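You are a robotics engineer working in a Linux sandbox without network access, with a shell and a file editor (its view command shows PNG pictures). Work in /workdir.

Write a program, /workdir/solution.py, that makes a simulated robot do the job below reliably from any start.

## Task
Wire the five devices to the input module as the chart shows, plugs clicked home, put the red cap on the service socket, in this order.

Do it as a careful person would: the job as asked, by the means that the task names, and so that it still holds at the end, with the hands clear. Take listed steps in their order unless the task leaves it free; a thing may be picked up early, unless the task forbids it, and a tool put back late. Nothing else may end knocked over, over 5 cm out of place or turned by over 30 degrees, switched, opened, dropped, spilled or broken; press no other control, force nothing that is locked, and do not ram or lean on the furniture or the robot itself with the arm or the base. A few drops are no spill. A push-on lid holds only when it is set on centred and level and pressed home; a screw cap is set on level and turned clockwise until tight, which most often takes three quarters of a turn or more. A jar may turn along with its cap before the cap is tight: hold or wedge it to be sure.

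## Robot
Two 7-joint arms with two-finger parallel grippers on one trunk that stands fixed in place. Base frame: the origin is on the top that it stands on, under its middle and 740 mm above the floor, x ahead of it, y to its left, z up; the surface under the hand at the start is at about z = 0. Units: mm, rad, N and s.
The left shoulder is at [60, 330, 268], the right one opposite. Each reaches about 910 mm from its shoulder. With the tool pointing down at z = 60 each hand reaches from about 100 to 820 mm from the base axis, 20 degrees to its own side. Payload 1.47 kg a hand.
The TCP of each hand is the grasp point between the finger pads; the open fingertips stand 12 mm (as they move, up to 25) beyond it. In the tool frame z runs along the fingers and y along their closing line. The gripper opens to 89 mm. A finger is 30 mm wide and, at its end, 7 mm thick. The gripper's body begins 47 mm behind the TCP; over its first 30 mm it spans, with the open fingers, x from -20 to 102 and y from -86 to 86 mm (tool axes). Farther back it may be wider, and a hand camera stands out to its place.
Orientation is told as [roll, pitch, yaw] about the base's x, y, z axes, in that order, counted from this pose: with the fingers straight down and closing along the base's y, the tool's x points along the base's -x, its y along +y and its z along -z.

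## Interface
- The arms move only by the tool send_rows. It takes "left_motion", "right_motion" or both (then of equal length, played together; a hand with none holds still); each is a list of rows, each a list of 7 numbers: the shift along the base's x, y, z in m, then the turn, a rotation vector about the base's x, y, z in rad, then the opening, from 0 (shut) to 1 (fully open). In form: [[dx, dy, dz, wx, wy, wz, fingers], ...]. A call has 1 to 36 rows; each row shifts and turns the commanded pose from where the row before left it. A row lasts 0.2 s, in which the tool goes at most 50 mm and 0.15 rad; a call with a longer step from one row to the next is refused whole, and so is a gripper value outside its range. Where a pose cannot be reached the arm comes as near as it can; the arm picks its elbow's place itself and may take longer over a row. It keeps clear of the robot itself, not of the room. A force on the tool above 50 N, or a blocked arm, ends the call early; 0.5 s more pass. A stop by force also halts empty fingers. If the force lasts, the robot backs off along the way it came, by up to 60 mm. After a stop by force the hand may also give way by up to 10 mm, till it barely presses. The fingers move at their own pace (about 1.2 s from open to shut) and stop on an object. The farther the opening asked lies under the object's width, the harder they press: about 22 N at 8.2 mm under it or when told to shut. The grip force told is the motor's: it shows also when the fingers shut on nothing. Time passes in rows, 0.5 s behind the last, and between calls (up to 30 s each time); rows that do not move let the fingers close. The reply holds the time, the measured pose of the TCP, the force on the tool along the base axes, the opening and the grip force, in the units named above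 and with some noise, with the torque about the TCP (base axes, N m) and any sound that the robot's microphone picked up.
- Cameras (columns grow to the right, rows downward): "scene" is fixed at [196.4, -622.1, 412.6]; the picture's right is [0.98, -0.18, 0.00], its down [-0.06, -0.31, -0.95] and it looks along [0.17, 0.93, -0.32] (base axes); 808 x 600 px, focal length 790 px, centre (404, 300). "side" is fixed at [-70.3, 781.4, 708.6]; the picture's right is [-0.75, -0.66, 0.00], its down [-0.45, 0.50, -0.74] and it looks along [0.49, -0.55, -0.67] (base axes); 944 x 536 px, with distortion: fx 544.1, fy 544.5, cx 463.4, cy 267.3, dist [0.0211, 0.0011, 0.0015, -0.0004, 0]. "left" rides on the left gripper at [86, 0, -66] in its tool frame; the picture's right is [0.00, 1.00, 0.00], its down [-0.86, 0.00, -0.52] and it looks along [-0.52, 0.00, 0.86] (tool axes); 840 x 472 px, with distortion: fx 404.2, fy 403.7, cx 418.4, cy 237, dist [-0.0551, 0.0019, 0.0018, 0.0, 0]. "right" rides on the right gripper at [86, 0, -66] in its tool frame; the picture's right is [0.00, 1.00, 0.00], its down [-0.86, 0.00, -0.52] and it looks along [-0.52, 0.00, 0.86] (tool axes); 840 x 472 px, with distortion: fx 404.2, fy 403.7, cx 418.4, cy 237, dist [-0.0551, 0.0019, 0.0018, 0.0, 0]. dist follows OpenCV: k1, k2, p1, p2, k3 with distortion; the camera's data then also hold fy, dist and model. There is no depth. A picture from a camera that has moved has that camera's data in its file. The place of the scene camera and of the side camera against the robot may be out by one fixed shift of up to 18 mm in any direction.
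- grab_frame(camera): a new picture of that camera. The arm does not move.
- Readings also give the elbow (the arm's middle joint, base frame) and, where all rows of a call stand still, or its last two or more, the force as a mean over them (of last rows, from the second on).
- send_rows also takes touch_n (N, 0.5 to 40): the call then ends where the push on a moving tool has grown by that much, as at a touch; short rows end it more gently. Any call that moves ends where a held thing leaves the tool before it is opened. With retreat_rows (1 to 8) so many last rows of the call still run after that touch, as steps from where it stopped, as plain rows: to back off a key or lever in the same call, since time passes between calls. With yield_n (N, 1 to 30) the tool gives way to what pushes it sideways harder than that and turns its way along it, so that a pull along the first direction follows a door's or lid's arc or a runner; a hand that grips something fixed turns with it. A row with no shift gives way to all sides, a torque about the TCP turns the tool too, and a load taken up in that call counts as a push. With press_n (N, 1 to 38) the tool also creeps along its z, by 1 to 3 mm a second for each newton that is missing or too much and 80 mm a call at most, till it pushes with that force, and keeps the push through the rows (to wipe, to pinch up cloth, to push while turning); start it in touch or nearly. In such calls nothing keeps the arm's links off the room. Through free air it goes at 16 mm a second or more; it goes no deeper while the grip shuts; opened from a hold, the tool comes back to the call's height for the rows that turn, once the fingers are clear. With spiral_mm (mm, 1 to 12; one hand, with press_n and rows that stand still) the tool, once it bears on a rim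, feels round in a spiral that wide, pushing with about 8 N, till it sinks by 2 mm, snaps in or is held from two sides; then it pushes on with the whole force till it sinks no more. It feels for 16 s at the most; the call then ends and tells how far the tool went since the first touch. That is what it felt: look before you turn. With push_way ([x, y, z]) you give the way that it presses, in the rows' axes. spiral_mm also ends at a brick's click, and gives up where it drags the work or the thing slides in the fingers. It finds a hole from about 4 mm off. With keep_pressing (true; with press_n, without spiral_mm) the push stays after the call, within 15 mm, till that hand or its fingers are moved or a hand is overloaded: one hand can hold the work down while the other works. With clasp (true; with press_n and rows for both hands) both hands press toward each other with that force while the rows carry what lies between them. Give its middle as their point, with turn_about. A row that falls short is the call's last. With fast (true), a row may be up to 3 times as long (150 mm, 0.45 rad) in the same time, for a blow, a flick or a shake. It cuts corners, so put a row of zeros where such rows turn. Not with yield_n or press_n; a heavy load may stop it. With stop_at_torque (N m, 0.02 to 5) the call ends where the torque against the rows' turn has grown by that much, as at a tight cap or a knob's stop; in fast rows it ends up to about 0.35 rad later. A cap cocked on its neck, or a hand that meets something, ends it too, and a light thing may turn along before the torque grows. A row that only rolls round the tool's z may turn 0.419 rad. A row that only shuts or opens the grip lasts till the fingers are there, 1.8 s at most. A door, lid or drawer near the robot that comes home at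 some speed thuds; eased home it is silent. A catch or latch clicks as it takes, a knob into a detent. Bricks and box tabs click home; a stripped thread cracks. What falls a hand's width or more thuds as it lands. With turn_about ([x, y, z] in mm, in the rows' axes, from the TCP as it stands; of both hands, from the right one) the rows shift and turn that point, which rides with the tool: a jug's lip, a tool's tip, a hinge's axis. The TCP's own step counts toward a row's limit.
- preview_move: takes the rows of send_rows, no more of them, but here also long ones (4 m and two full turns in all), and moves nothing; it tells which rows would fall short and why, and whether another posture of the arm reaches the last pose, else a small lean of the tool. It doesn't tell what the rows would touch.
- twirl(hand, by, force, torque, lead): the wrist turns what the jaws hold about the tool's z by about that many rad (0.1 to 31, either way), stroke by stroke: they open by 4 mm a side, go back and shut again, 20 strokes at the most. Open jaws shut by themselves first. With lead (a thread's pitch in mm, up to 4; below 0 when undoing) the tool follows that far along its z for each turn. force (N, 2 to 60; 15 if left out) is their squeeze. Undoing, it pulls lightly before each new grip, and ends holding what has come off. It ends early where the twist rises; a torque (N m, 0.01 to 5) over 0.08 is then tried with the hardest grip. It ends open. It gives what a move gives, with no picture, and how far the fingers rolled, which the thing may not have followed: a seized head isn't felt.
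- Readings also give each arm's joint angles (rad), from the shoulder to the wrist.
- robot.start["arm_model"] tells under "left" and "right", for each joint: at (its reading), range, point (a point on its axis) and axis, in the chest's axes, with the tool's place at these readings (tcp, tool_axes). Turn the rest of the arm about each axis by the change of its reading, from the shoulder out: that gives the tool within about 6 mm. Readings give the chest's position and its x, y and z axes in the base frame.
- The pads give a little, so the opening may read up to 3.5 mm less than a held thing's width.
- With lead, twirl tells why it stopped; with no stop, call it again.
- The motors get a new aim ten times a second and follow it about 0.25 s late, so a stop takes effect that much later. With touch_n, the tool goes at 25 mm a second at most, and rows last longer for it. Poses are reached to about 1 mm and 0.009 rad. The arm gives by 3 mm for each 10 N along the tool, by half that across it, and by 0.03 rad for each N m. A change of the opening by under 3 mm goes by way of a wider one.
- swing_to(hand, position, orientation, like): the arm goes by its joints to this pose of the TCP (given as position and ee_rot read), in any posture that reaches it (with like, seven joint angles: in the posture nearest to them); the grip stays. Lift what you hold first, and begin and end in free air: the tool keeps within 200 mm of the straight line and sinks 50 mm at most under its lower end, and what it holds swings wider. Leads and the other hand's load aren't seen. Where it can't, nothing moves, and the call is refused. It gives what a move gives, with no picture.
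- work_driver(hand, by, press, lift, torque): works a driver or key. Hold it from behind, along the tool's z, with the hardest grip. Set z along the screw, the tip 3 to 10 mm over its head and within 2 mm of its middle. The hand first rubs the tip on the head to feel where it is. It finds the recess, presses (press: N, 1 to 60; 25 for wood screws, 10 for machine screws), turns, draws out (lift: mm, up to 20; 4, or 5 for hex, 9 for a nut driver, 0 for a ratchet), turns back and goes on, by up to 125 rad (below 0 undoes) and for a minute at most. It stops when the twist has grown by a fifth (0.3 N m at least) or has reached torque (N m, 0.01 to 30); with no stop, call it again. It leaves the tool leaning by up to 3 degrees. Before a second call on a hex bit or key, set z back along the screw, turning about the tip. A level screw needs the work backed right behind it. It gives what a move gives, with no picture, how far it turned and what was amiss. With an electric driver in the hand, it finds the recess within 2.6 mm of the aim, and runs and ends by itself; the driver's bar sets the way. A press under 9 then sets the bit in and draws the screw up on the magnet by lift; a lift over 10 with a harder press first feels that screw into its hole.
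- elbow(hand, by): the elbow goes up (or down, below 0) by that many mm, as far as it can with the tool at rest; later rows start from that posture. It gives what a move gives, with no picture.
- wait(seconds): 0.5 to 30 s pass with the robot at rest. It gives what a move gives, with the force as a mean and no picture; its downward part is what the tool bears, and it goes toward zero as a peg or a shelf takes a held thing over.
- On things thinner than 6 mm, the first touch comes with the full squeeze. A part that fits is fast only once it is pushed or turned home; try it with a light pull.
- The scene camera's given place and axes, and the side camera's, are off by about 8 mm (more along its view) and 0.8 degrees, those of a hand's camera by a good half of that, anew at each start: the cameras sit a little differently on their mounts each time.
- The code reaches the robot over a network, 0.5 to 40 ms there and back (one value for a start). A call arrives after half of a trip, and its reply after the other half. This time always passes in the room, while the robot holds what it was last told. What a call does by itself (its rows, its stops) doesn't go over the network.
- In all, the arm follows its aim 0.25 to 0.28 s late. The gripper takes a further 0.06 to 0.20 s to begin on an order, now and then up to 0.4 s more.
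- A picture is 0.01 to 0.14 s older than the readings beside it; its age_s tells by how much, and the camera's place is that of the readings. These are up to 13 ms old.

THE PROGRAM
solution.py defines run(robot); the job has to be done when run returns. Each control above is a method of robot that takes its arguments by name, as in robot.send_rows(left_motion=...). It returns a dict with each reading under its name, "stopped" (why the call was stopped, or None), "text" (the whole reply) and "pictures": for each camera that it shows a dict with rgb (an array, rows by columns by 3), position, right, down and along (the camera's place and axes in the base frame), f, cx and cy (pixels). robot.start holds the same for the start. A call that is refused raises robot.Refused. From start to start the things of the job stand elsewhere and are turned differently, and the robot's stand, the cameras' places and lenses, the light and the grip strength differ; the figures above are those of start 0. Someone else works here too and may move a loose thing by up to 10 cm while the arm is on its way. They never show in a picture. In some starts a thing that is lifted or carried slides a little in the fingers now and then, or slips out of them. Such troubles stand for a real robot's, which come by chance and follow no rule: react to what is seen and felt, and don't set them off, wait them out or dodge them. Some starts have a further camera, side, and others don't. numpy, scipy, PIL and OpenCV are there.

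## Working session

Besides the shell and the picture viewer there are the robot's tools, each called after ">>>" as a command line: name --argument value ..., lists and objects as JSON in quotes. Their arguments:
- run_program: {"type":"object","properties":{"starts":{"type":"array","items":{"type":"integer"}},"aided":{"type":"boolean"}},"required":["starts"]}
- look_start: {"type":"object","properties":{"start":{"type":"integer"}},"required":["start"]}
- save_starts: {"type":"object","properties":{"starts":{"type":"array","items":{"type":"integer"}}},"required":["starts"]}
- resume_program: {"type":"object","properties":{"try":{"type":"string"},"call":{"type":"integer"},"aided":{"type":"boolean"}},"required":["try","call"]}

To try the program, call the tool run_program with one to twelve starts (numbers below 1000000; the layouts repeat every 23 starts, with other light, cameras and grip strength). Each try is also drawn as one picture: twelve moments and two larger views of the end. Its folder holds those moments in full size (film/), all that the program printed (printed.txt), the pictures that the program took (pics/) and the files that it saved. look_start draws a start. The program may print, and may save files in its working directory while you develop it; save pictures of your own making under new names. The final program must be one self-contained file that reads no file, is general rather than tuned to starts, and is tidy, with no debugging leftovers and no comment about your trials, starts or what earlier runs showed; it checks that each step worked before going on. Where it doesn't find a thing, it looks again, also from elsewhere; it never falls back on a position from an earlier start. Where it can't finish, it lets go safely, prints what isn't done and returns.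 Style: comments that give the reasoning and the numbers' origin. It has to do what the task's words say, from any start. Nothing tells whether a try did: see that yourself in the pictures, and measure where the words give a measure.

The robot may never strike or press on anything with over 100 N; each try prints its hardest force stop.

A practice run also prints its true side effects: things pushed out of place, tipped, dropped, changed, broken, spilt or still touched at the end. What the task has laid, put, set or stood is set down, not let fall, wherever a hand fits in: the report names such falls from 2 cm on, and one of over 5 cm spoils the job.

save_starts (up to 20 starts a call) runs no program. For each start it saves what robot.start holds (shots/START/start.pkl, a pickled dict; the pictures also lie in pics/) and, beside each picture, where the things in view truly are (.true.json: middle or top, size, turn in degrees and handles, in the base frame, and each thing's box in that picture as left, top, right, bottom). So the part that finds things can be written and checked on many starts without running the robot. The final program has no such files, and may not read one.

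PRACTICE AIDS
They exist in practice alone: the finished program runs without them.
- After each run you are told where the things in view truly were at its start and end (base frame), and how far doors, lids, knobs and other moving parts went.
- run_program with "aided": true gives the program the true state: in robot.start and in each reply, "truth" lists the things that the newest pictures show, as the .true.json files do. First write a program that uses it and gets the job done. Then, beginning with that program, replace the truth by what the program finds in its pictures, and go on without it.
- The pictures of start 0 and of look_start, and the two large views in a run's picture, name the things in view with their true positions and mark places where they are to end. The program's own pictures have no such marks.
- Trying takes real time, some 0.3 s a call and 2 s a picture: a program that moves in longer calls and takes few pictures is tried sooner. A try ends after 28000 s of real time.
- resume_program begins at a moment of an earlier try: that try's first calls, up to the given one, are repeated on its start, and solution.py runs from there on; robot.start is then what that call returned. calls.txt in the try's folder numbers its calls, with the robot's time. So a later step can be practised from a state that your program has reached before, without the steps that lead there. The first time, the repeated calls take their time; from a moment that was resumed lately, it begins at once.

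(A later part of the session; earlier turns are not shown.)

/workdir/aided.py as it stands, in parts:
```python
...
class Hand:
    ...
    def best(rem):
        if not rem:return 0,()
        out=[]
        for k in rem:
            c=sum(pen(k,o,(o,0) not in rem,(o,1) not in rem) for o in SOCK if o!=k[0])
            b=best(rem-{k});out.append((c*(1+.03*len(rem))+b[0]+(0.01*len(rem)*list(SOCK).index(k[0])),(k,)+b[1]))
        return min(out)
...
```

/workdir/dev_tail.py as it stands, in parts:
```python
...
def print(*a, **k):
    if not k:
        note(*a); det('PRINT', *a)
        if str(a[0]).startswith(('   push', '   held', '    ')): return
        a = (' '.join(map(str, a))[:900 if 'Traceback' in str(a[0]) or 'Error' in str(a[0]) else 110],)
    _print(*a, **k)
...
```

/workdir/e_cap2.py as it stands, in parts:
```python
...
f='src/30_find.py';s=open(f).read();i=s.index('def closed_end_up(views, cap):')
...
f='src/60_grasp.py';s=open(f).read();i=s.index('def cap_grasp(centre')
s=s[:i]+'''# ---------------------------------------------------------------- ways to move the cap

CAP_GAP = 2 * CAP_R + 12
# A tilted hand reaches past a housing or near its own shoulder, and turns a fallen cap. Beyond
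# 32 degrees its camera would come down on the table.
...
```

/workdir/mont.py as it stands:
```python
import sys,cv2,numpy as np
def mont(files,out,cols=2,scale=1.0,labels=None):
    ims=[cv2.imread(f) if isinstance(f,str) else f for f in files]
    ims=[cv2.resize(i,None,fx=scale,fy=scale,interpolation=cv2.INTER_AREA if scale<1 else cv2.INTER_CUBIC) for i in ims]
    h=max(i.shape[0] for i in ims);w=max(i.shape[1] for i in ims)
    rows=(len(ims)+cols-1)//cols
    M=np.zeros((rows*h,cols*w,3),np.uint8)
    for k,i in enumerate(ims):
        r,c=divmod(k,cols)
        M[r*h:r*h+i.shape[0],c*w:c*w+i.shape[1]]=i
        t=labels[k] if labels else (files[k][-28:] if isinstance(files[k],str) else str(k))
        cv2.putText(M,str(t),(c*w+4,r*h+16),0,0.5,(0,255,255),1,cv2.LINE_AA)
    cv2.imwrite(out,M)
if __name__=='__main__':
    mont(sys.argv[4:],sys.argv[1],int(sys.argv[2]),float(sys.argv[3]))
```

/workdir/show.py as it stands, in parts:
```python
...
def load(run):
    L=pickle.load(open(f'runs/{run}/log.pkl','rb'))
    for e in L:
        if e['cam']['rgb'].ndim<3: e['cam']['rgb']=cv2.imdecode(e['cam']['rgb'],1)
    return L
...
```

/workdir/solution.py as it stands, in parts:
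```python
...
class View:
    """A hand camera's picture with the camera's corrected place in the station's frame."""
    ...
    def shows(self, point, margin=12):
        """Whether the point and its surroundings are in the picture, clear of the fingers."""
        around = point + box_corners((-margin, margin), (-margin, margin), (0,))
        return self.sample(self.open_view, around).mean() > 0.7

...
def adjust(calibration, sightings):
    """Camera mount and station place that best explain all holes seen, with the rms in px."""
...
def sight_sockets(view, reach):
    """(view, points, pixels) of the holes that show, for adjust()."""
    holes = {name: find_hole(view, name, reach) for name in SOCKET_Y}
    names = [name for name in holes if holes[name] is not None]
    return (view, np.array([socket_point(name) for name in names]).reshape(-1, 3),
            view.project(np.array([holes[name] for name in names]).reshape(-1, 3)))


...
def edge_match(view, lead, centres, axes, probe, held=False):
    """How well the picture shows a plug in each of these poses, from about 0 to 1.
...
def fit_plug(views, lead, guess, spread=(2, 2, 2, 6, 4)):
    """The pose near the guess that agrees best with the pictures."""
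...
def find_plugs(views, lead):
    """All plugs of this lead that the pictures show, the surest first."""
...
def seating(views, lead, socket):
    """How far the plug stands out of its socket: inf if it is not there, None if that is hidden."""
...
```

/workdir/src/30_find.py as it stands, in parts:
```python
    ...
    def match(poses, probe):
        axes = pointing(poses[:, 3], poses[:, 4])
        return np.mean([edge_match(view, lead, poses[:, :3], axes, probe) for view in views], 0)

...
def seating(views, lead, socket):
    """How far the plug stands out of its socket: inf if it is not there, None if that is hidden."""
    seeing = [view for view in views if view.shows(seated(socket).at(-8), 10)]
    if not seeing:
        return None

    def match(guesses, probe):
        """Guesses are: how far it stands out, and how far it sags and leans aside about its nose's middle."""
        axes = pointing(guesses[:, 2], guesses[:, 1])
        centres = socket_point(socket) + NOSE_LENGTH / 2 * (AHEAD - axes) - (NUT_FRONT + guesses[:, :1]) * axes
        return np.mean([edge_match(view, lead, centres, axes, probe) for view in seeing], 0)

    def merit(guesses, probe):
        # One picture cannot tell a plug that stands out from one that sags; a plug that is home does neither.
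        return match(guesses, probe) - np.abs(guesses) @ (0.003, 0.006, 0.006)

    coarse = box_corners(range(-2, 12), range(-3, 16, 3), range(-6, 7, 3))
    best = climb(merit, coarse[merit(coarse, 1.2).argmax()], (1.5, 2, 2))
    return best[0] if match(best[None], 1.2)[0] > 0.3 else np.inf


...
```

View /tmp/last141.png

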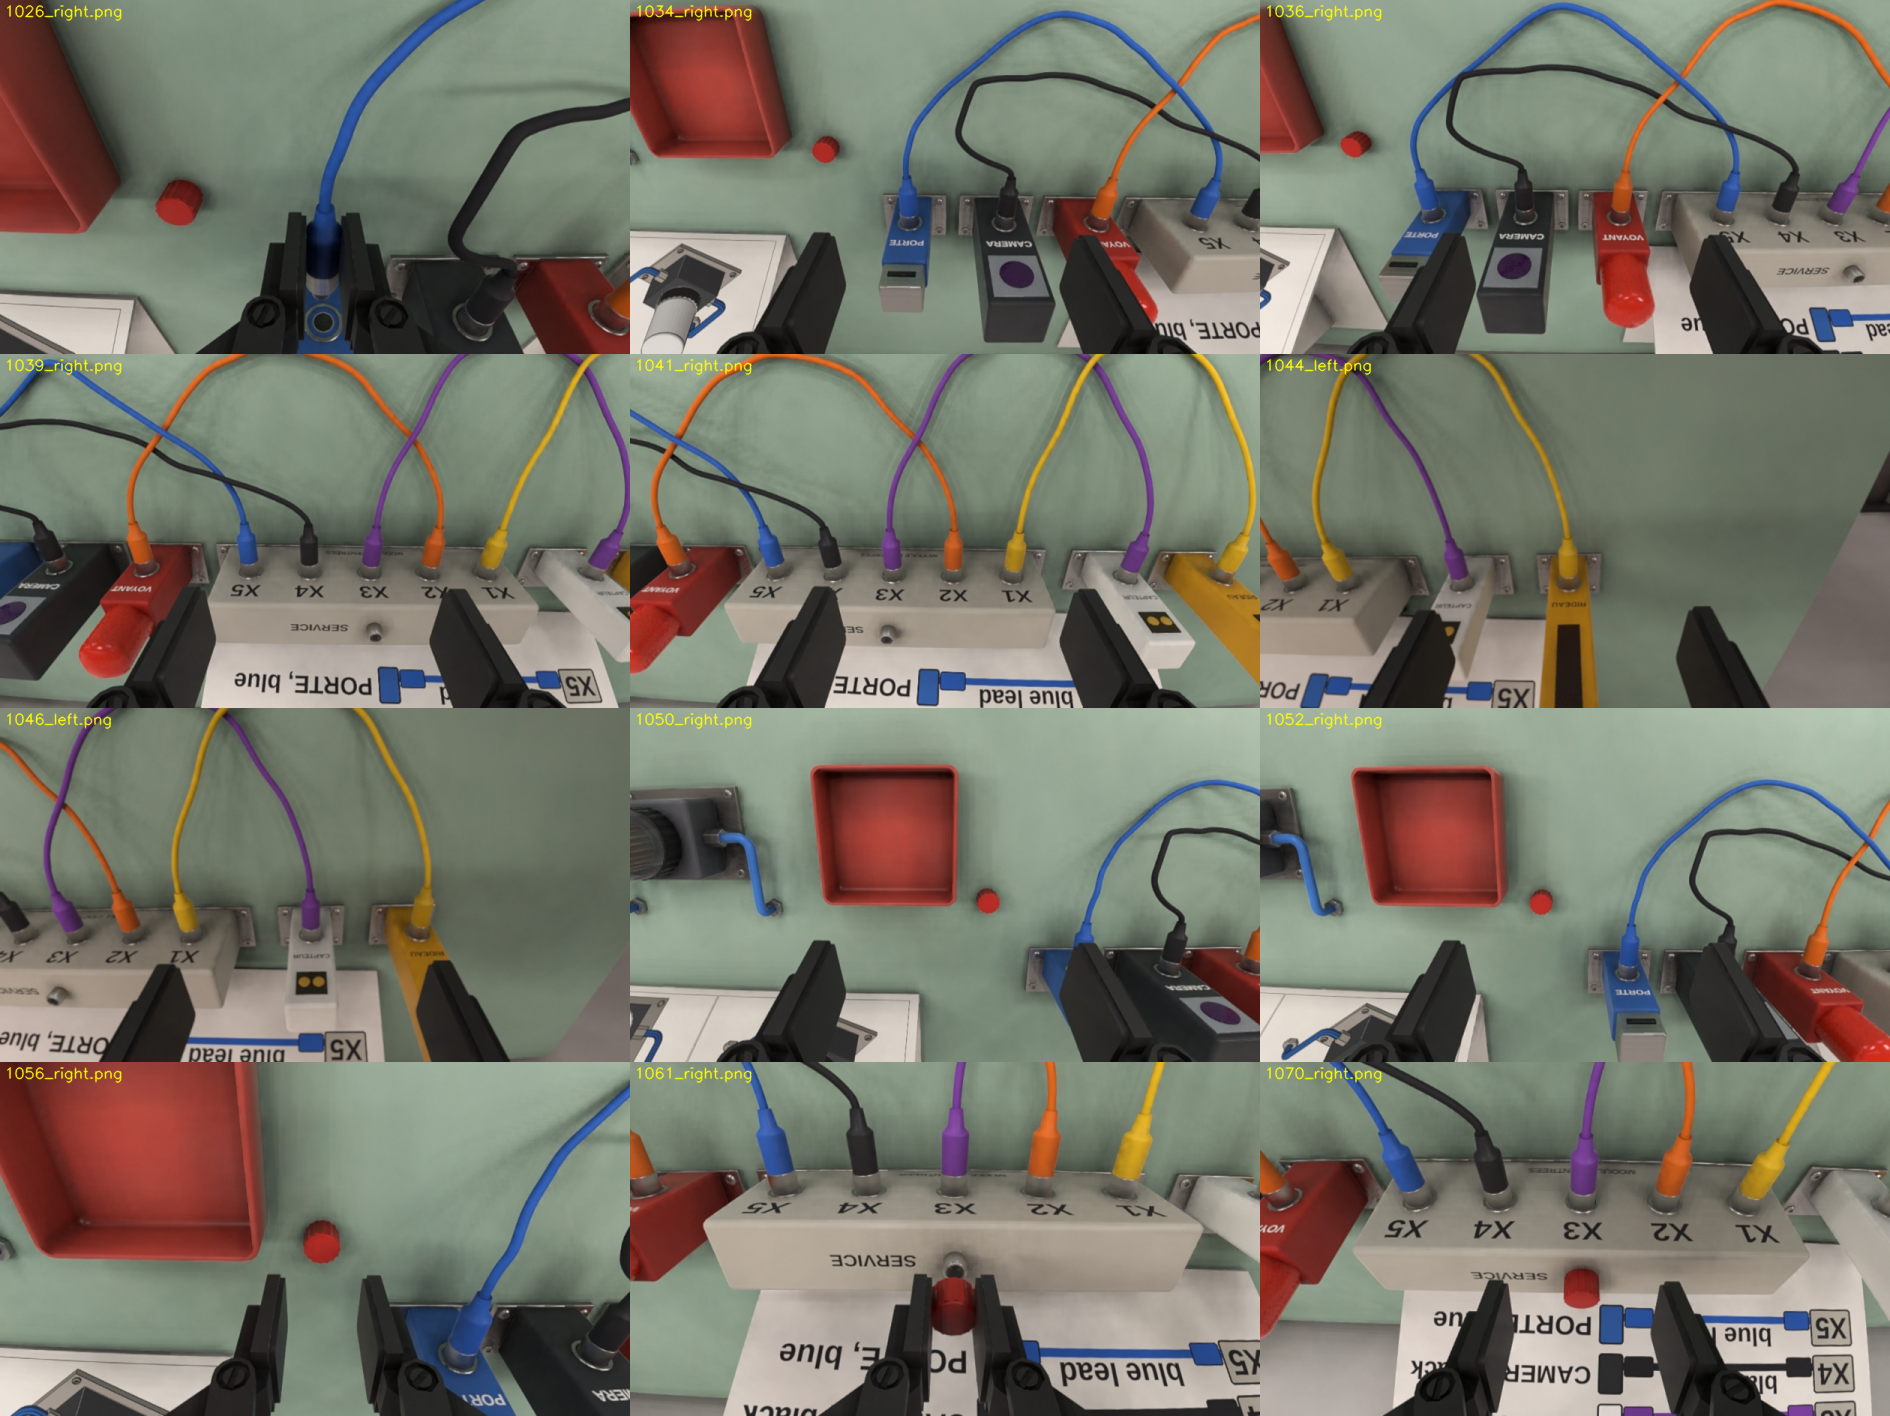

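```bash
cd /workdir && cat show.py | head -40; cat dev_tail.py | head -80; python3 -c "
import glob,os
fs=sorted(glob.glob('runs/040_start141/pics/*.png'),key=lambda f:int(os.path.basename(f).split('_')[0]))
print(' '.join(os.path.basename(f)[:-4].replace('_right','r').replace('_left','l') for f in fs))
"; ls /tmp/*.pkl 2>/dev/null | head
```

```text
import sys,pickle,cv2
from mont import mont
def load(run):
    L=pickle.load(open(f'runs/{run}/log.pkl','rb'))
    for e in L:
        if e['cam']['rgb'].ndim<3: e['cam']['rgb']=cv2.imdecode(e['cam']['rgb'],1)
    return L
if __name__=='__main__':
    L=load(sys.argv[1]);sel=sys.argv[2].split(',');cols=int(sys.argv[3]);sc=float(sys.argv[4])
    def ok(i,e):
        for s in sel:
            if s==e['tag'] or s==str(i):return True
            if '-' in s and s[0].isdigit():
                a,b=s.split('-')
                if int(a)<=i<=int(b):return True
    I=[i for i,e in enumerate(L) if ok(i,e)]
    mont([L[i]['cam']['rgb'][...,::-1].copy() for i in I],sys.argv[5] if len(sys.argv)>5 else 'v/a.png',cols,sc,[f"{i} {L[i]['tag']} {L[i]['hand']}" for i in I])


# ======== development only ========
import pickle, time, traceback
np.set_printoptions(precision=1, suppress=True, linewidth=200)
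T0 = time.time(); SUM = []; LOG = []; CTX = ['start']; DET = open('detail.txt', 'w')
def det(*a): print(*a, file=DET, flush=True)
def note(*a): SUM.append(' '.join(map(str, a)))
_print = print
def print(*a, **k):
    if not k:
        note(*a); det('PRINT', *a)
        if str(a[0]).startswith(('   push', '   held', '    ')): return
        a = (' '.join(map(str, a))[:900 if 'Traceback' in str(a[0]) or 'Error' in str(a[0]) else 110],)
    _print(*a, **k)
def _wrap(cls, name, after):
    f = getattr(cls, name)
    def g(self, *a, **k):
        try: r = f(self, *a, **k)
        except Exception as e:
            after(self, a, k, e); raise
        after(self, a, k, r); return r
    setattr(cls, name, g)
def _ctx(cls, name, show=lambda s, *a, **k: ''):
    f = getattr(cls, name)
    def g(self, *a, **k):
        CTX.append(name); t = show(self, *a, **k); det('>>', name, t)
        if t: SUM.append(t)
        try: return f(self, *a, **k)
        finally: CTX.pop()
    setattr(cls, name, g)
def _look(self):
    o = self.robot.grab_frame(camera=self.name); c = o['pictures'][self.name]
    LOG.append(dict(hand=self.name, cam={**c, 'rgb': cv2.imencode('.png', c['rgb'])[1]}, opening=float(self.reading('opening')), cal=self.calibration.copy(),
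                    tag=CTX[-1], truth=o.get('truth', []), p=self.pose.tcp, R=self.pose.axes))
    det('   pic', len(LOG) - 1, CTX[-1])
    return View(c, float(self.reading('opening')), self.calibration)
Hand.look = _look
def _moved(s, a, k, r):
    ex = [l.replace('the force on the tool changed by as much as was asked', 'TOUCH').split('; the commanded')[0][:150] for l in s.reply['text'].split('\n') if not l.startswith(('left_', 'right_', 'clock', 'chest', 'left joints', 'right joints', 'stops so far', 'hardest press'))]
    det('  ', s.name[0], s.reply['clock'], s.pose.tcp, 'e', s.pose.tcp - a[-1].tcp if a else '', 'f', s.reading('wrist_force'), 'o', s.reading('opening'), {q: k[q] for q in k if q.endswith(('_n', '_mm'))} or '', ex or '')
    if any('heard' in l and 'snap' not in l or 'leant' in l for l in ex): note('   ', s.reply['clock'], CTX[-1], [l for l in ex if 'heard' in l or 'leant' in l])
    if s.reading('elbow')[2] < 330: note('    elbow low', s.reading('elbow'), CTX[-1], s.pose.tcp)
_wrap(Hand, 'move', _moved)
_wrap(Hand, 'reaches', lambda s, a, k, r: r is True or det('   unreachable', s.name, s.posture, a[1 % len(a)].tcp, a[-1].tcp))
_wrap(Hand, 'calibrate', lambda s, a, k, r: det('cal', s.name, s.calibration))
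P = lambda p: f"({p.centre[0]:.0f},{p.centre[1]:.0f},{p.centre[2]:.0f} h{p.heading:.0f} p{p.pitch:.0f} s{p.score:.2f})"
_wrap(Job, 'update', lambda s, a, k, r: det('   loose', {l[:3]: ' '.join(map(P, v)) for l, v in s.loose.items() if v}))
_wrap(Job, 'take_stock', lambda s, a, k, r: note('stock', sum(map(len, s.loose.values())), [(l[:3], round(p.centre[1]), {k[:3]: round(v) for k, v in p.covers.items()}) for l in s.loose for p in s.loose[l] if p.covers], s.cap and P(s.cap)))
_wrap(Job, 'choose_move', lambda s, a, k, r: det('   choice', r if isinstance(r, Exception) else (r[0], P(r[1]), r[2])))
for n in ('put_down', 'plug_in', 'recover', 'check_wiring', 'put_cap_on', 'scan_half', 'look_over', 'bring_arm'): _ctx(Job, n)
_ctx(Job, 'lay_down', lambda s, so, g, p: f'   lay {P(p)}'); _ctx(Hand, 'calibrate'); _ctx(Job, 'check_cap', lambda s: f'clicked {s.cap_pressed}')
_wrap(Hand, 'take_posture', lambda s, a, k, r: det('   posture', s.name, a, s.reply['clock'], s.reading('joint angles').round(2).tolist()))
_wrap(Job, 'push_home', lambda s, a, k, r: r is True or print('   push', CTX[-1], 'no snap', s.hand.pose.tcp))
_wrap(Job, 'draw_out', lambda s, a, k, r: r is False or note('   DRAW worth', round(a[3], 1), '->', P(a[1]), r if r is not True else ''))
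_ctx(Job, 'draw_out')
_ctx(Job, 'carry_out', lambda s, so, p, g, v: f"{s.hand.reply['clock']:.0f}s #{len(LOG)} {s.hand.name[0]}{s.hand.posture[0]} {LEAD_OF[so]} {so} {P(p)} {'STAGE' if g == STAGED else ''}{'HOOKED' * p.hooked} {' '.join(k[:3] + str(round(d)) for k, d in p.covers.items())}")
_ctx(Job, 'pick', lambda s, l, p, g, v: '' if g.cost < 1.5 and g.pluggable else f"   cost {g.cost:.1f} gap {g.gap} {P(g.grip)}")
def _fn(name, after):
    f = globals()[name]
    def g(*a, **k):
        r = f(*a, **k); after(a, r); return r
    globals()[name] = g
def _held(a, r):
    d = r.at(NOSE) - a[2].at(NOSE); t = f"   held {P(r)} nose moved {d}"; det(t)
    if np.abs(d).max() > 2.5: print(t)
_fn('fit_held_plug', _held)
_fn('seating', lambda a, r: r is not None and det('   seating', a[2], r))
_fn('fit_cap', lambda a, r: det('   fit_cap', len(a[0]), r.centre, round(r.pitch), round(r.score, 2), 'moved', r.centre - a[1].centre))
_run = run
def run(robot):
    t = time.process_time()
    try: _run(robot)
    except Exception: print(traceback.format_exc()[-900:])
    finally:
        pickle.dump(LOG, open('log.pkl', 'wb')); open('sum.txt', 'w').write('\n'.join(SUM) + '\n'); print('cpu', round(time.process_time() - t), 'MB', __import__('resource').getrusage(0).ru_maxrss // 1024, 'min', round((time.time() - T0) / 60))
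_ang = lambda p: f"t{np.degrees(np.arcsin(-p.axes[2, 0])):.0f} h{np.degrees(np.arctan2(-p.axes[1, 0], -p.axes[0, 0])):.0f}"
_ctx(Job, 'pick_cap', lambda s, p, v: f"{s.hand.reply['clock']:.0f}s #{len(LOG)} {s.hand.name[0]}{s.hand.posture[0]} cap {P(s.cap)} {_ang(p)} cost {s.cap_cost(p, v, 1.5):.1f}")
_wrap(Job, 'move_cap', lambda s, a, k, r: s.cap and note('   cap left', P(s.cap), _ang(s.hand.pose)))
_ctx(Job, 'look_at_cap')
000_scene 000l 000r 000_side 005l 009l 012l 015l 018l 020l 022l 027r 031r 034r 037r 041r 043r 045r 047r 053r 056r 059r 075r 078r 082r 089r 103l 105l 169r 171r 176l 178l 182l 189l 199l 201l 206l 208l 211l 218l 228l 230l 234l 240l 251l 253l 256l 262l 272l 274l 277l 283l 293l 295l 298l 305l 318l 320l 325l 332l 347r 349r 352r 367r 370r 373r 378r 389r 391r 394r 400r 412r 414r 417r 419r 423l 425l 429l 431l 434l 440l 450r 452r 455r 461r 470r 472r 475r 477r 480l 482l 487l 489l 492l 503r 505r 508r 514r 516r 519r 526l 528l 531l 537l 539l 542l 555r 557r 584r 586r 589r 592r 594r 597l 599l 601l 606l 608l 611l 613l 615l 620r 622r 624r 629l 631l 634l 636l 638l 643r 645r 647r 655l 657l 660l 662l 664l 668r 671r 673r 680l 682l 685l 687l 689l 693r 695r 697r 703l 705l 709l 711l 713l 717r 719r 721r 729l 731l 734l 736l 738l 742r 744r 746r 751l 753l 757l 759l 761l 765r 767r 769r 778r 780r 783r 785r 787r 792l 794l 796l 805r 807r 810r 812r 814r 817l 819l 821l 831r 833r 836r 838r 840r 843l 845l 847l 856r 858r 861r 863r 865r 868l 870l 872l 878r 880r 883r 901r 903r 906r 908r 912l 914l 919l 921l 924l 940r 942r 966r 968r 971r 976r 990r 992r 1016r 1018r 1021r 1026r 1034r 1036r 1039r 1041r 1044l 1046l 1050r 1052r 1056r 1061r 1070r
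```

```bash
cd /workdir && cat > pm.py <<'E'
import sys,glob
from mont import mont
run,sel,cols,sc=sys.argv[1],sys.argv[2].split(','),int(sys.argv[3]),float(sys.argv[4])
fs=[glob.glob(f'runs/{run}/pics/{int(s):03d}_*.png')[0] for s in sel]
mont(fs,'/tmp/pm.png',cols,sc,[f.split('/')[-1][:-4] for f in fs])
E
python3 pm.py 040_start141 45,75,169,347,367,389,412,450,470,487,503,514,537,555,584,592,606,620,622,643 4 0.58
```

```text
(no output)
```

View /tmp/pm.png

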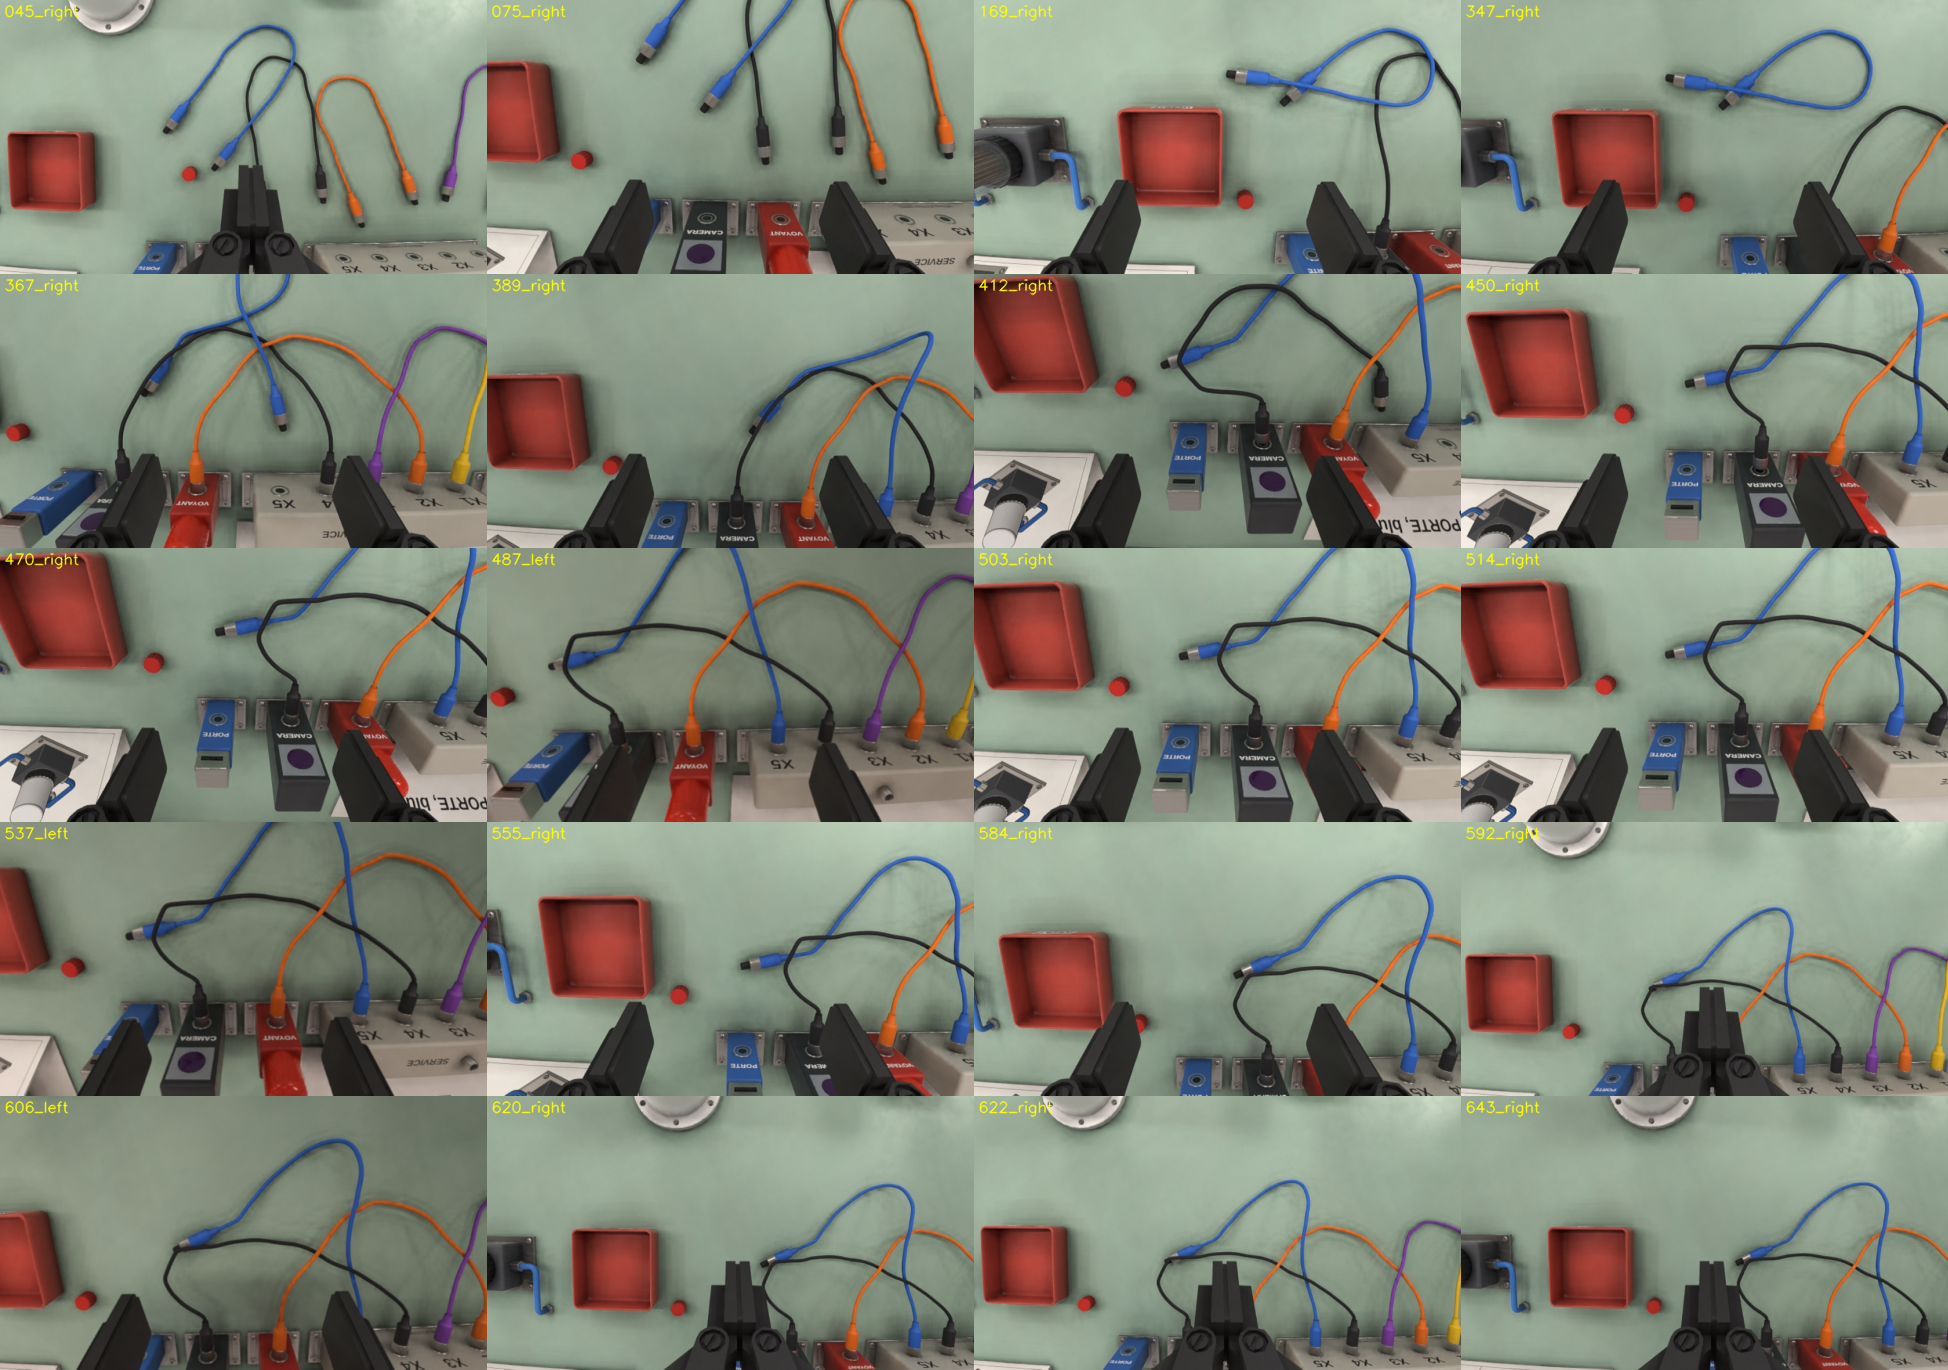

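```bash
cd /workdir && cat runs/040_start141/pics/452_right.json; echo; cat > rp.py <<'E'
import glob,json,cv2,numpy as np
import solution as S
np.set_printoptions(precision=1,suppress=True,linewidth=200)
def pic(run,n):
    f=glob.glob(f'runs/{run}/pics/{n:03d}_*.png')[0]
    c=json.load(open(f[:-4]+'.json')); c['rgb']=cv2.imread(f)[...,::-1].copy(); c['hand']=f.split('_')[-1][:-4]
    return c
def calib(run,ns,y):
    cal=np.zeros(10); cal[6:10]=(430,y,0,0); sights=[]
    for n in ns:
        v=S.View(pic(run,n),0,cal); sights.append(S.sight_sockets(v,12 if len(sights)<3 else 6)); cal,e=S.adjust(cal,sights)
    return cal
P=lambda p: f"({p.centre[0]:.1f},{p.centre[1]:.1f},{p.centre[2]:.1f} h{p.heading:.0f} p{p.pitch:.0f} s{p.score:.2f})"
E
cat > t_141.py <<'E'
from rp import *
run='040_start141'
cal={'left':calib(run,[5,9,12,15],100),'right':calib(run,[27,31,34,37,41],100)}
print(cal)
def V(n,gap=88.7):
    c=pic(run,n); return S.View(c,gap,cal[c['hand']])
for pair,last in (((412,414),None),((450,452),455),((470,472),None),((487,489),492),((503,505),508),((514,516),519),((526,528),531),((537,539),542),((555,557),None),((584,586),None),((606,608),None),((629,631),None),((778,780),None),((805,807),None),((878,880),883),((901,903),None),((919,921),924),((1034,1036),None)):
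    vs=[V(n) for n in pair]
    ps=S.find_plugs(vs,'black')
    print(pair,'seat',S.seating(vs,'black','CAMERA'),[P(p) for p in ps])
    if last:
        v=V(last,25)
        for p in ps:
            if abs(p.centre[1]+270)<20:
                now=S.fit_plug([v,*vs],'black',p,(1,1,1,2,2))
                print('    last',last,v.tcp,P(now),v.shows(now.centre),S.edge_match(v,'black',now.centre[None],now.axis[None],1.5))
E
python3 t_141.py; python3 pm.py 040_start141 455,461,492,508,519,531,542,883,924 3 0.7
```

```text
{"position": [281.2, -156.1, 255.1], "right": [-0.0028, 1.0, 0.0033], "down": [0.9335, 0.0015, 0.3586], "along": [0.3586, 0.0041, -0.9335], "f": 404.2, "cx": 418.4, "cy": 237.0, "fy": 403.7, "dist": [-0.0551, 0.0019, 0.0018, 0.0, 0], "model": "radial", "age_s": 0.031}
{'left': array([  2.7,  -7. ,  -2.9,  -0.6,   0.3,   0.7, 429.9,  99.4,  -0.1,  -0. ]), 'right': array([ -3.6,   1.4,  -7.5,   0.1,   0. ,  -0.6, 429.6,  99.3,   0.1,   0. ])}
(412, 414) seat 5.9261959110859355 ['(-48.5,-128.1,7.8 h22 p-1 s0.91)', '(-22.7,-272.1,45.6 h8 p-3 s0.65)', '(-30.0,-123.8,8.7 h8 p1 s0.39)', '(-92.0,-351.9,43.7 h-25 p0 s0.37)']
(450, 452) seat 6.527136956436786 ['(-22.1,-269.6,42.1 h3 p-0 s0.71)', '(-19.7,-21.1,7.9 h-123 p1 s0.32)']
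    last 455 [ -31.2 -270.1  112.2] (-22.7,-269.7,42.9 h2 p-0 s0.65) True [0.5]
(470, 472) seat 0.35632620233699364 ['(-17.4,-269.2,45.3 h3 p-0 s0.45)', '(-15.6,-47.8,43.8 h-3 p0 s0.42)']
(487, 489) seat -0.2351463131300254 ['(-17.3,-49.3,46.0 h-1 p-0 s0.56)', '(-17.2,-269.6,45.3 h2 p-0 s0.51)']
    last 492 [ -23.2 -189.3  116.6] (-17.1,-270.0,45.1 h0 p-2 s0.56) True [0.7]
(503, 505) seat -0.3720984297034586 ['(-17.3,-269.1,46.6 h4 p9 s0.59)', '(-16.2,-47.9,44.6 h-1 p-0 s0.54)']
    last 508 [ -28.1 -272.9  115.1] (-16.3,-269.3,45.0 h3 p10 s0.46) True [0.2]
(514, 516) seat -0.48035647615763005 ['(-16.2,-46.5,43.3 h7 p-8 s0.61)', '(-17.5,-270.0,47.0 h-0 p8 s0.57)', '(-20.3,-10.1,7.6 h149 p0 s0.34)']
    last 519 [ -29.  -272.3  113.7] (-16.6,-270.0,45.0 h-0 p6 s0.46) True [0.3]
(526, 528) seat 0.22738524763124301 ['(-17.9,-50.1,46.8 h-2 p-0 s0.64)', '(-18.1,-269.3,47.8 h3 p10 s0.54)']
    last 531 [ -32.  -267.4  115.8] (-18.1,-269.3,47.7 h3 p12 s0.38) True [0.1]
(537, 539) seat -0.6961844949743095 ['(-16.9,-48.3,45.5 h-0 p-0 s0.66)', '(-17.1,-269.4,46.7 h3 p11 s0.56)']
    last 542 [ -29.9 -268.3  114.4] (-15.4,-270.2,44.1 h1 p10 s0.42) True [0.2]
(555, 557) seat -2.7286603014998527 ['(0.5,-8.5,9.6 h3 p-0 s0.62)', '(-17.7,-270.8,47.6 h-2 p6 s0.42)', '(-118.7,-652.9,7.4 h-10 p0 s0.39)', '(-96.6,-663.2,7.9 h-163 p0 s0.37)', '(-20.6,-263.7,8.4 h39 p1 s0.31)', '(3.6,-304.5,10.0 h-91 p0 s0.30)']
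(584, 586) seat 0.19135883954771662 ['(-16.5,-47.0,45.8 h4 p-0 s0.46)', '(-17.9,-269.5,43.0 h2 p-9 s0.43)', '(-116.6,-299.9,7.9 h172 p-0 s0.33)']
(606, 608) seat -0.07189162886343357 ['(-17.7,-49.6,46.4 h2 p-3 s0.61)', '(-43.3,-273.6,47.1 h39 p-0 s0.35)']
(629, 631) seat -0.3856594038638842 ['(-17.8,-50.1,46.7 h-2 p-0 s0.60)', '(-17.8,-269.2,46.2 h3 p-0 s0.40)', '(-40.1,-270.5,47.8 h37 p-0 s0.32)']
(778, 780) seat -0.10640763584009727 ['(-16.4,-47.1,45.5 h3 p-0 s0.49)', '(-16.3,-269.7,43.9 h1 p-2 s0.42)', '(-116.9,-300.3,7.7 h169 p0 s0.31)']
(805, 807) seat 0.09637965709879684 ['(-17.5,-48.3,46.8 h4 p-0 s0.45)', '(-17.2,-269.4,44.8 h2 p-2 s0.43)', '(-116.8,-300.6,8.0 h170 p-0 s0.32)']
(878, 880) seat -0.04772745444589026 ['(-16.9,-268.0,43.9 h6 p-6 s0.54)', '(5.5,-303.5,7.6 h-84 p-0 s0.37)']
    last 883 [ -29.2 -272.1  115.1] (-17.3,-268.8,45.0 h4 p-2 s0.49) True [0.4]
(901, 903) seat inf ['(-73.7,-272.9,7.5 h-28 p-1 s0.91)', '(-20.2,-53.4,49.8 h-2 p-0 s0.47)', '(-55.5,-279.9,9.1 h-15 p0 s0.34)']
(919, 921) seat inf ['(-73.9,-272.8,8.1 h-28 p-3 s0.93)', '(-17.7,-50.1,47.0 h-1 p-0 s0.57)', '(-56.1,-278.7,9.5 h-14 p0 s0.37)']
    last 924 [ -24.2 -189.9  115.9] (-73.8,-272.9,7.8 h-28 p-2 s0.92) True [0.9]
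    last 924 [ -24.2 -189.9  115.9] (-56.5,-278.4,9.7 h-14 p0 s0.37) True [0.4]
(1034, 1036) seat -0.17430277280297898 ['(-17.3,-51.1,46.0 h-0 p-0 s0.45)', '(-17.4,-268.1,45.8 h4 p-0 s0.44)']
```

View /tmp/pm.png

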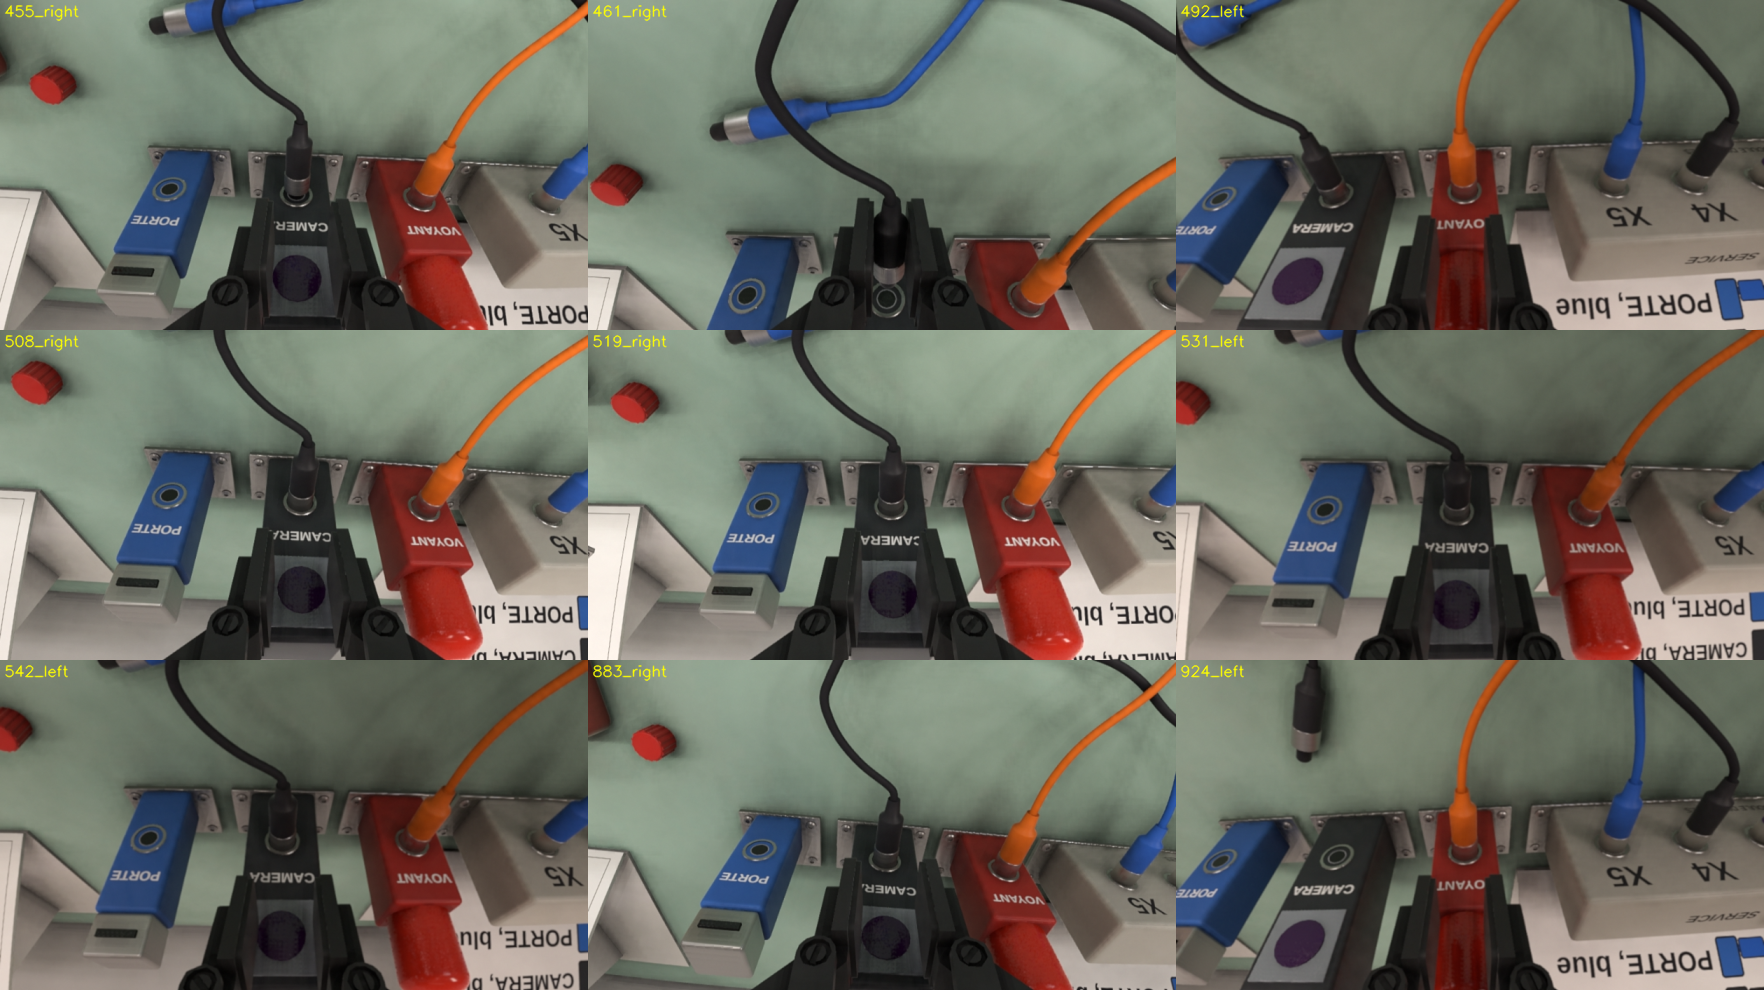

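```bash
cd /workdir && cat ed.py; ls src; cat chk.py | head -30; nproc; cat > t_fp.py <<'E'
# score of the socket-bound fit, for sockets that are empty (hole visible) or filled
from rp import *
import os,sys,inspect
from multiprocessing import Pool
src=inspect.getsource(S.seating).replace("return best[0] if match(best[None], 1.2)[0] > 0.3 else np.inf","return best[0], match(best[None], 1.2)[0]")
exec(src,S.__dict__)
Y={134:100,135:250,136:0,137:100,138:250,139:100,140:100,142:0,143:100,144:100,145:0}
def one(n):
    cv2.setNumThreads(1)
    run=f'040_start{n}'
    ns=sorted(int(os.path.basename(f).split('_')[0]) for f in glob.glob(f'runs/{run}/pics/*.png'))
    ns=[k for k in ns if k]
    C={k:pic(run,k) for k in ns}
    cal={}
    for h in('left','right'):
        own=[k for k in ns if C[k]['hand']==h][:4]
        cal[h]=calib(run,own,Y[n])
    out=[]
    for a,b in zip(ns,ns[1:]):
        if b==a+2 and a>48 and C[a]['hand']==C[b]['hand']:
            vs=[S.View(C[k],88.7,cal[C[k]['hand']]) for k in(a,b)]
            r=S.seating(vs,'black','CAMERA')
            if r: out.append((a,round(vs[0].eye[1]),round(float(r[0]),1),round(float(r[1]),2)))
    return n,out
with Pool(4) as p:
    for n,out in p.imap(one,Y): print(n,' '.join(f'{a}:{o}/{s}' for a,y,o,s in out))
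E
python3 t_fp.py
```

```text
def sub(f,a,b):
    f='src/'+f;s=open(f).read();assert s.count(a)==1,(f,s.count(a),a);open(f,'w').write(s.replace(a,b))
def between(f,a,b,new):
    f='src/'+f;s=open(f).read();i=s.index(a);j=s.index(b,i);open(f,'w').write(s[:i]+new+s[j:])
10_head.py
20_view.py
30_find.py
40_plan.py
50_hand.py
60_grasp.py
70_job.py
# poor man's pyflakes: undefined global names and unused top-level names
import ast,builtins,sys,re
src=''.join(open(f).read() for f in sorted(__import__('glob').glob('src/*.py')))
t=ast.parse(src)
stores={n.id for n in ast.walk(t) if isinstance(n,ast.Name) and isinstance(n.ctx,ast.Store)}
defs={n.name for n in ast.walk(t) if isinstance(n,(ast.FunctionDef,ast.ClassDef))}
args={a.arg for n in ast.walk(t) if isinstance(n,ast.arguments) for a in n.args+n.kwonlyargs+[x for x in (n.vararg,n.kwarg) if x]}
imps={(a.asname or a.name).split('.')[0] for n in ast.walk(t) if isinstance(n,(ast.Import,ast.ImportFrom)) for a in n.names}
exc={n.name for n in ast.walk(t) if isinstance(n,ast.ExceptHandler)}
loads={n.id for n in ast.walk(t) if isinstance(n,ast.Name) and isinstance(n.ctx,ast.Load)}
attrs={n.attr for n in ast.walk(t) if isinstance(n,ast.Attribute)}
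print('undefined',loads-stores-defs-args-imps-exc-set(dir(builtins)))
print('unused',(stores|defs|imps)-loads-attrs-{'_','run','__init__'})
selfattrs={n.attr for n in ast.walk(t) if isinstance(n,ast.Attribute) and isinstance(n.value,ast.Name) and n.value.id in('self','hand','view')}
setattrs={n.attr for n in ast.walk(t) if isinstance(n,ast.Attribute) and isinstance(n.ctx,ast.Store)}
print('attr?',selfattrs-setattrs-defs-stores)
print('long',[i+1 for i,l in enumerate(src.split('\n')) if len(l)>120], len(src.split('\n')))
2
134 51:1.6/0.13 76:-2.8/0.18 100:-0.2/0.55 123:-0.8/0.63 213:-0.6/0.36 219:-1.1/0.38 242:-0.1/0.36 291:0.7/0.44 312:0.1/0.43 334:-0.3/0.51 339:0.1/0.45 351:-0.6/0.56
135 54:-2.1/0.06 79:-2.5/0.06 96:-3.1/0.09 207:1.3/0.1 252:0.8/0.07 273:-2.4/0.12 293:-2.3/0.17 352:0.9/0.45 359:0.4/0.46
136 59:-2.3/0.19 82:-1.8/0.16 107:-3.5/0.08 221:-2.4/0.1 232:-0.0/0.04 254:-0.2/0.06 275:1.9/0.11 297:0.0/0.64 327:0.1/0.51 347:-0.7/0.56 359:0.2/0.45 365:0.9/0.51
137 51:-2.8/0.12 117:-0.7/0.61 212:-0.3/0.61 233:0.4/0.57 255:-0.6/0.59 276:0.5/0.44 296:-0.1/0.41 317:1.0/0.47 337:0.4/0.49 343:0.1/0.59 354:-0.1/0.48
138 54:-1.5/0.08 79:-3.0/0.18 126:-2.8/0.6 149:-0.5/0.6 170:-0.8/0.61 212:-0.9/0.63 218:-0.9/0.46 239:-0.8/0.63 330:-0.5/0.55 336:0.1/0.48 343:-0.2/0.55
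139 52:-2.9/0.13 77:-2.8/0.18 102:-0.9/-0.03 126:0.0/0.51 296:-0.4/0.5 302:0.6/0.5 309:1.2/0.54
140 53:-2.0/0.2 77:1.3/0.08 103:3.3/0.1 132:5.1/0.12 154:-2.7/0.21 175:2.2/0.11 289:2.6/0.1 312:2.2/0.13 332:1.1/0.47 337:-0.5/0.59 349:0.1/0.57
142 50:-3.6/0.08 59:0.3/0.07 108:-2.2/0.07 177:-3.7/0.09 200:-1.2/0.05 222:-2.3/0.02 245:-0.9/0.04 266:-1.8/0.17 287:1.2/0.1 347:-0.1/0.48 353:-0.5/0.45 359:-0.7/0.54
143 53:-2.0/0.15 101:-2.1/0.17 108:-2.5/0.06 131:-2.4/0.07 153:-2.5/0.07 262:2.9/0.1 283:-2.1/0.2 306:2.4/0.14 348:1.4/0.5 353:0.4/0.6 364:0.0/0.59
144 53:-2.8/0.09 78:-3.0/0.12 85:-1.7/0.08 157:4.4/0.09 179:4.6/0.06 201:-1.5/0.08 222:-2.9/0.19 244:-2.7/0.16 294:-0.4/0.52 306:-1.1/0.36
145 56:1.9/0.1 104:0.3/0.1 149:-2.0/0.11 431:0.4/0.07 477:-1.1/0.51 483:0.9/0.42 489:0.7/0.47
```

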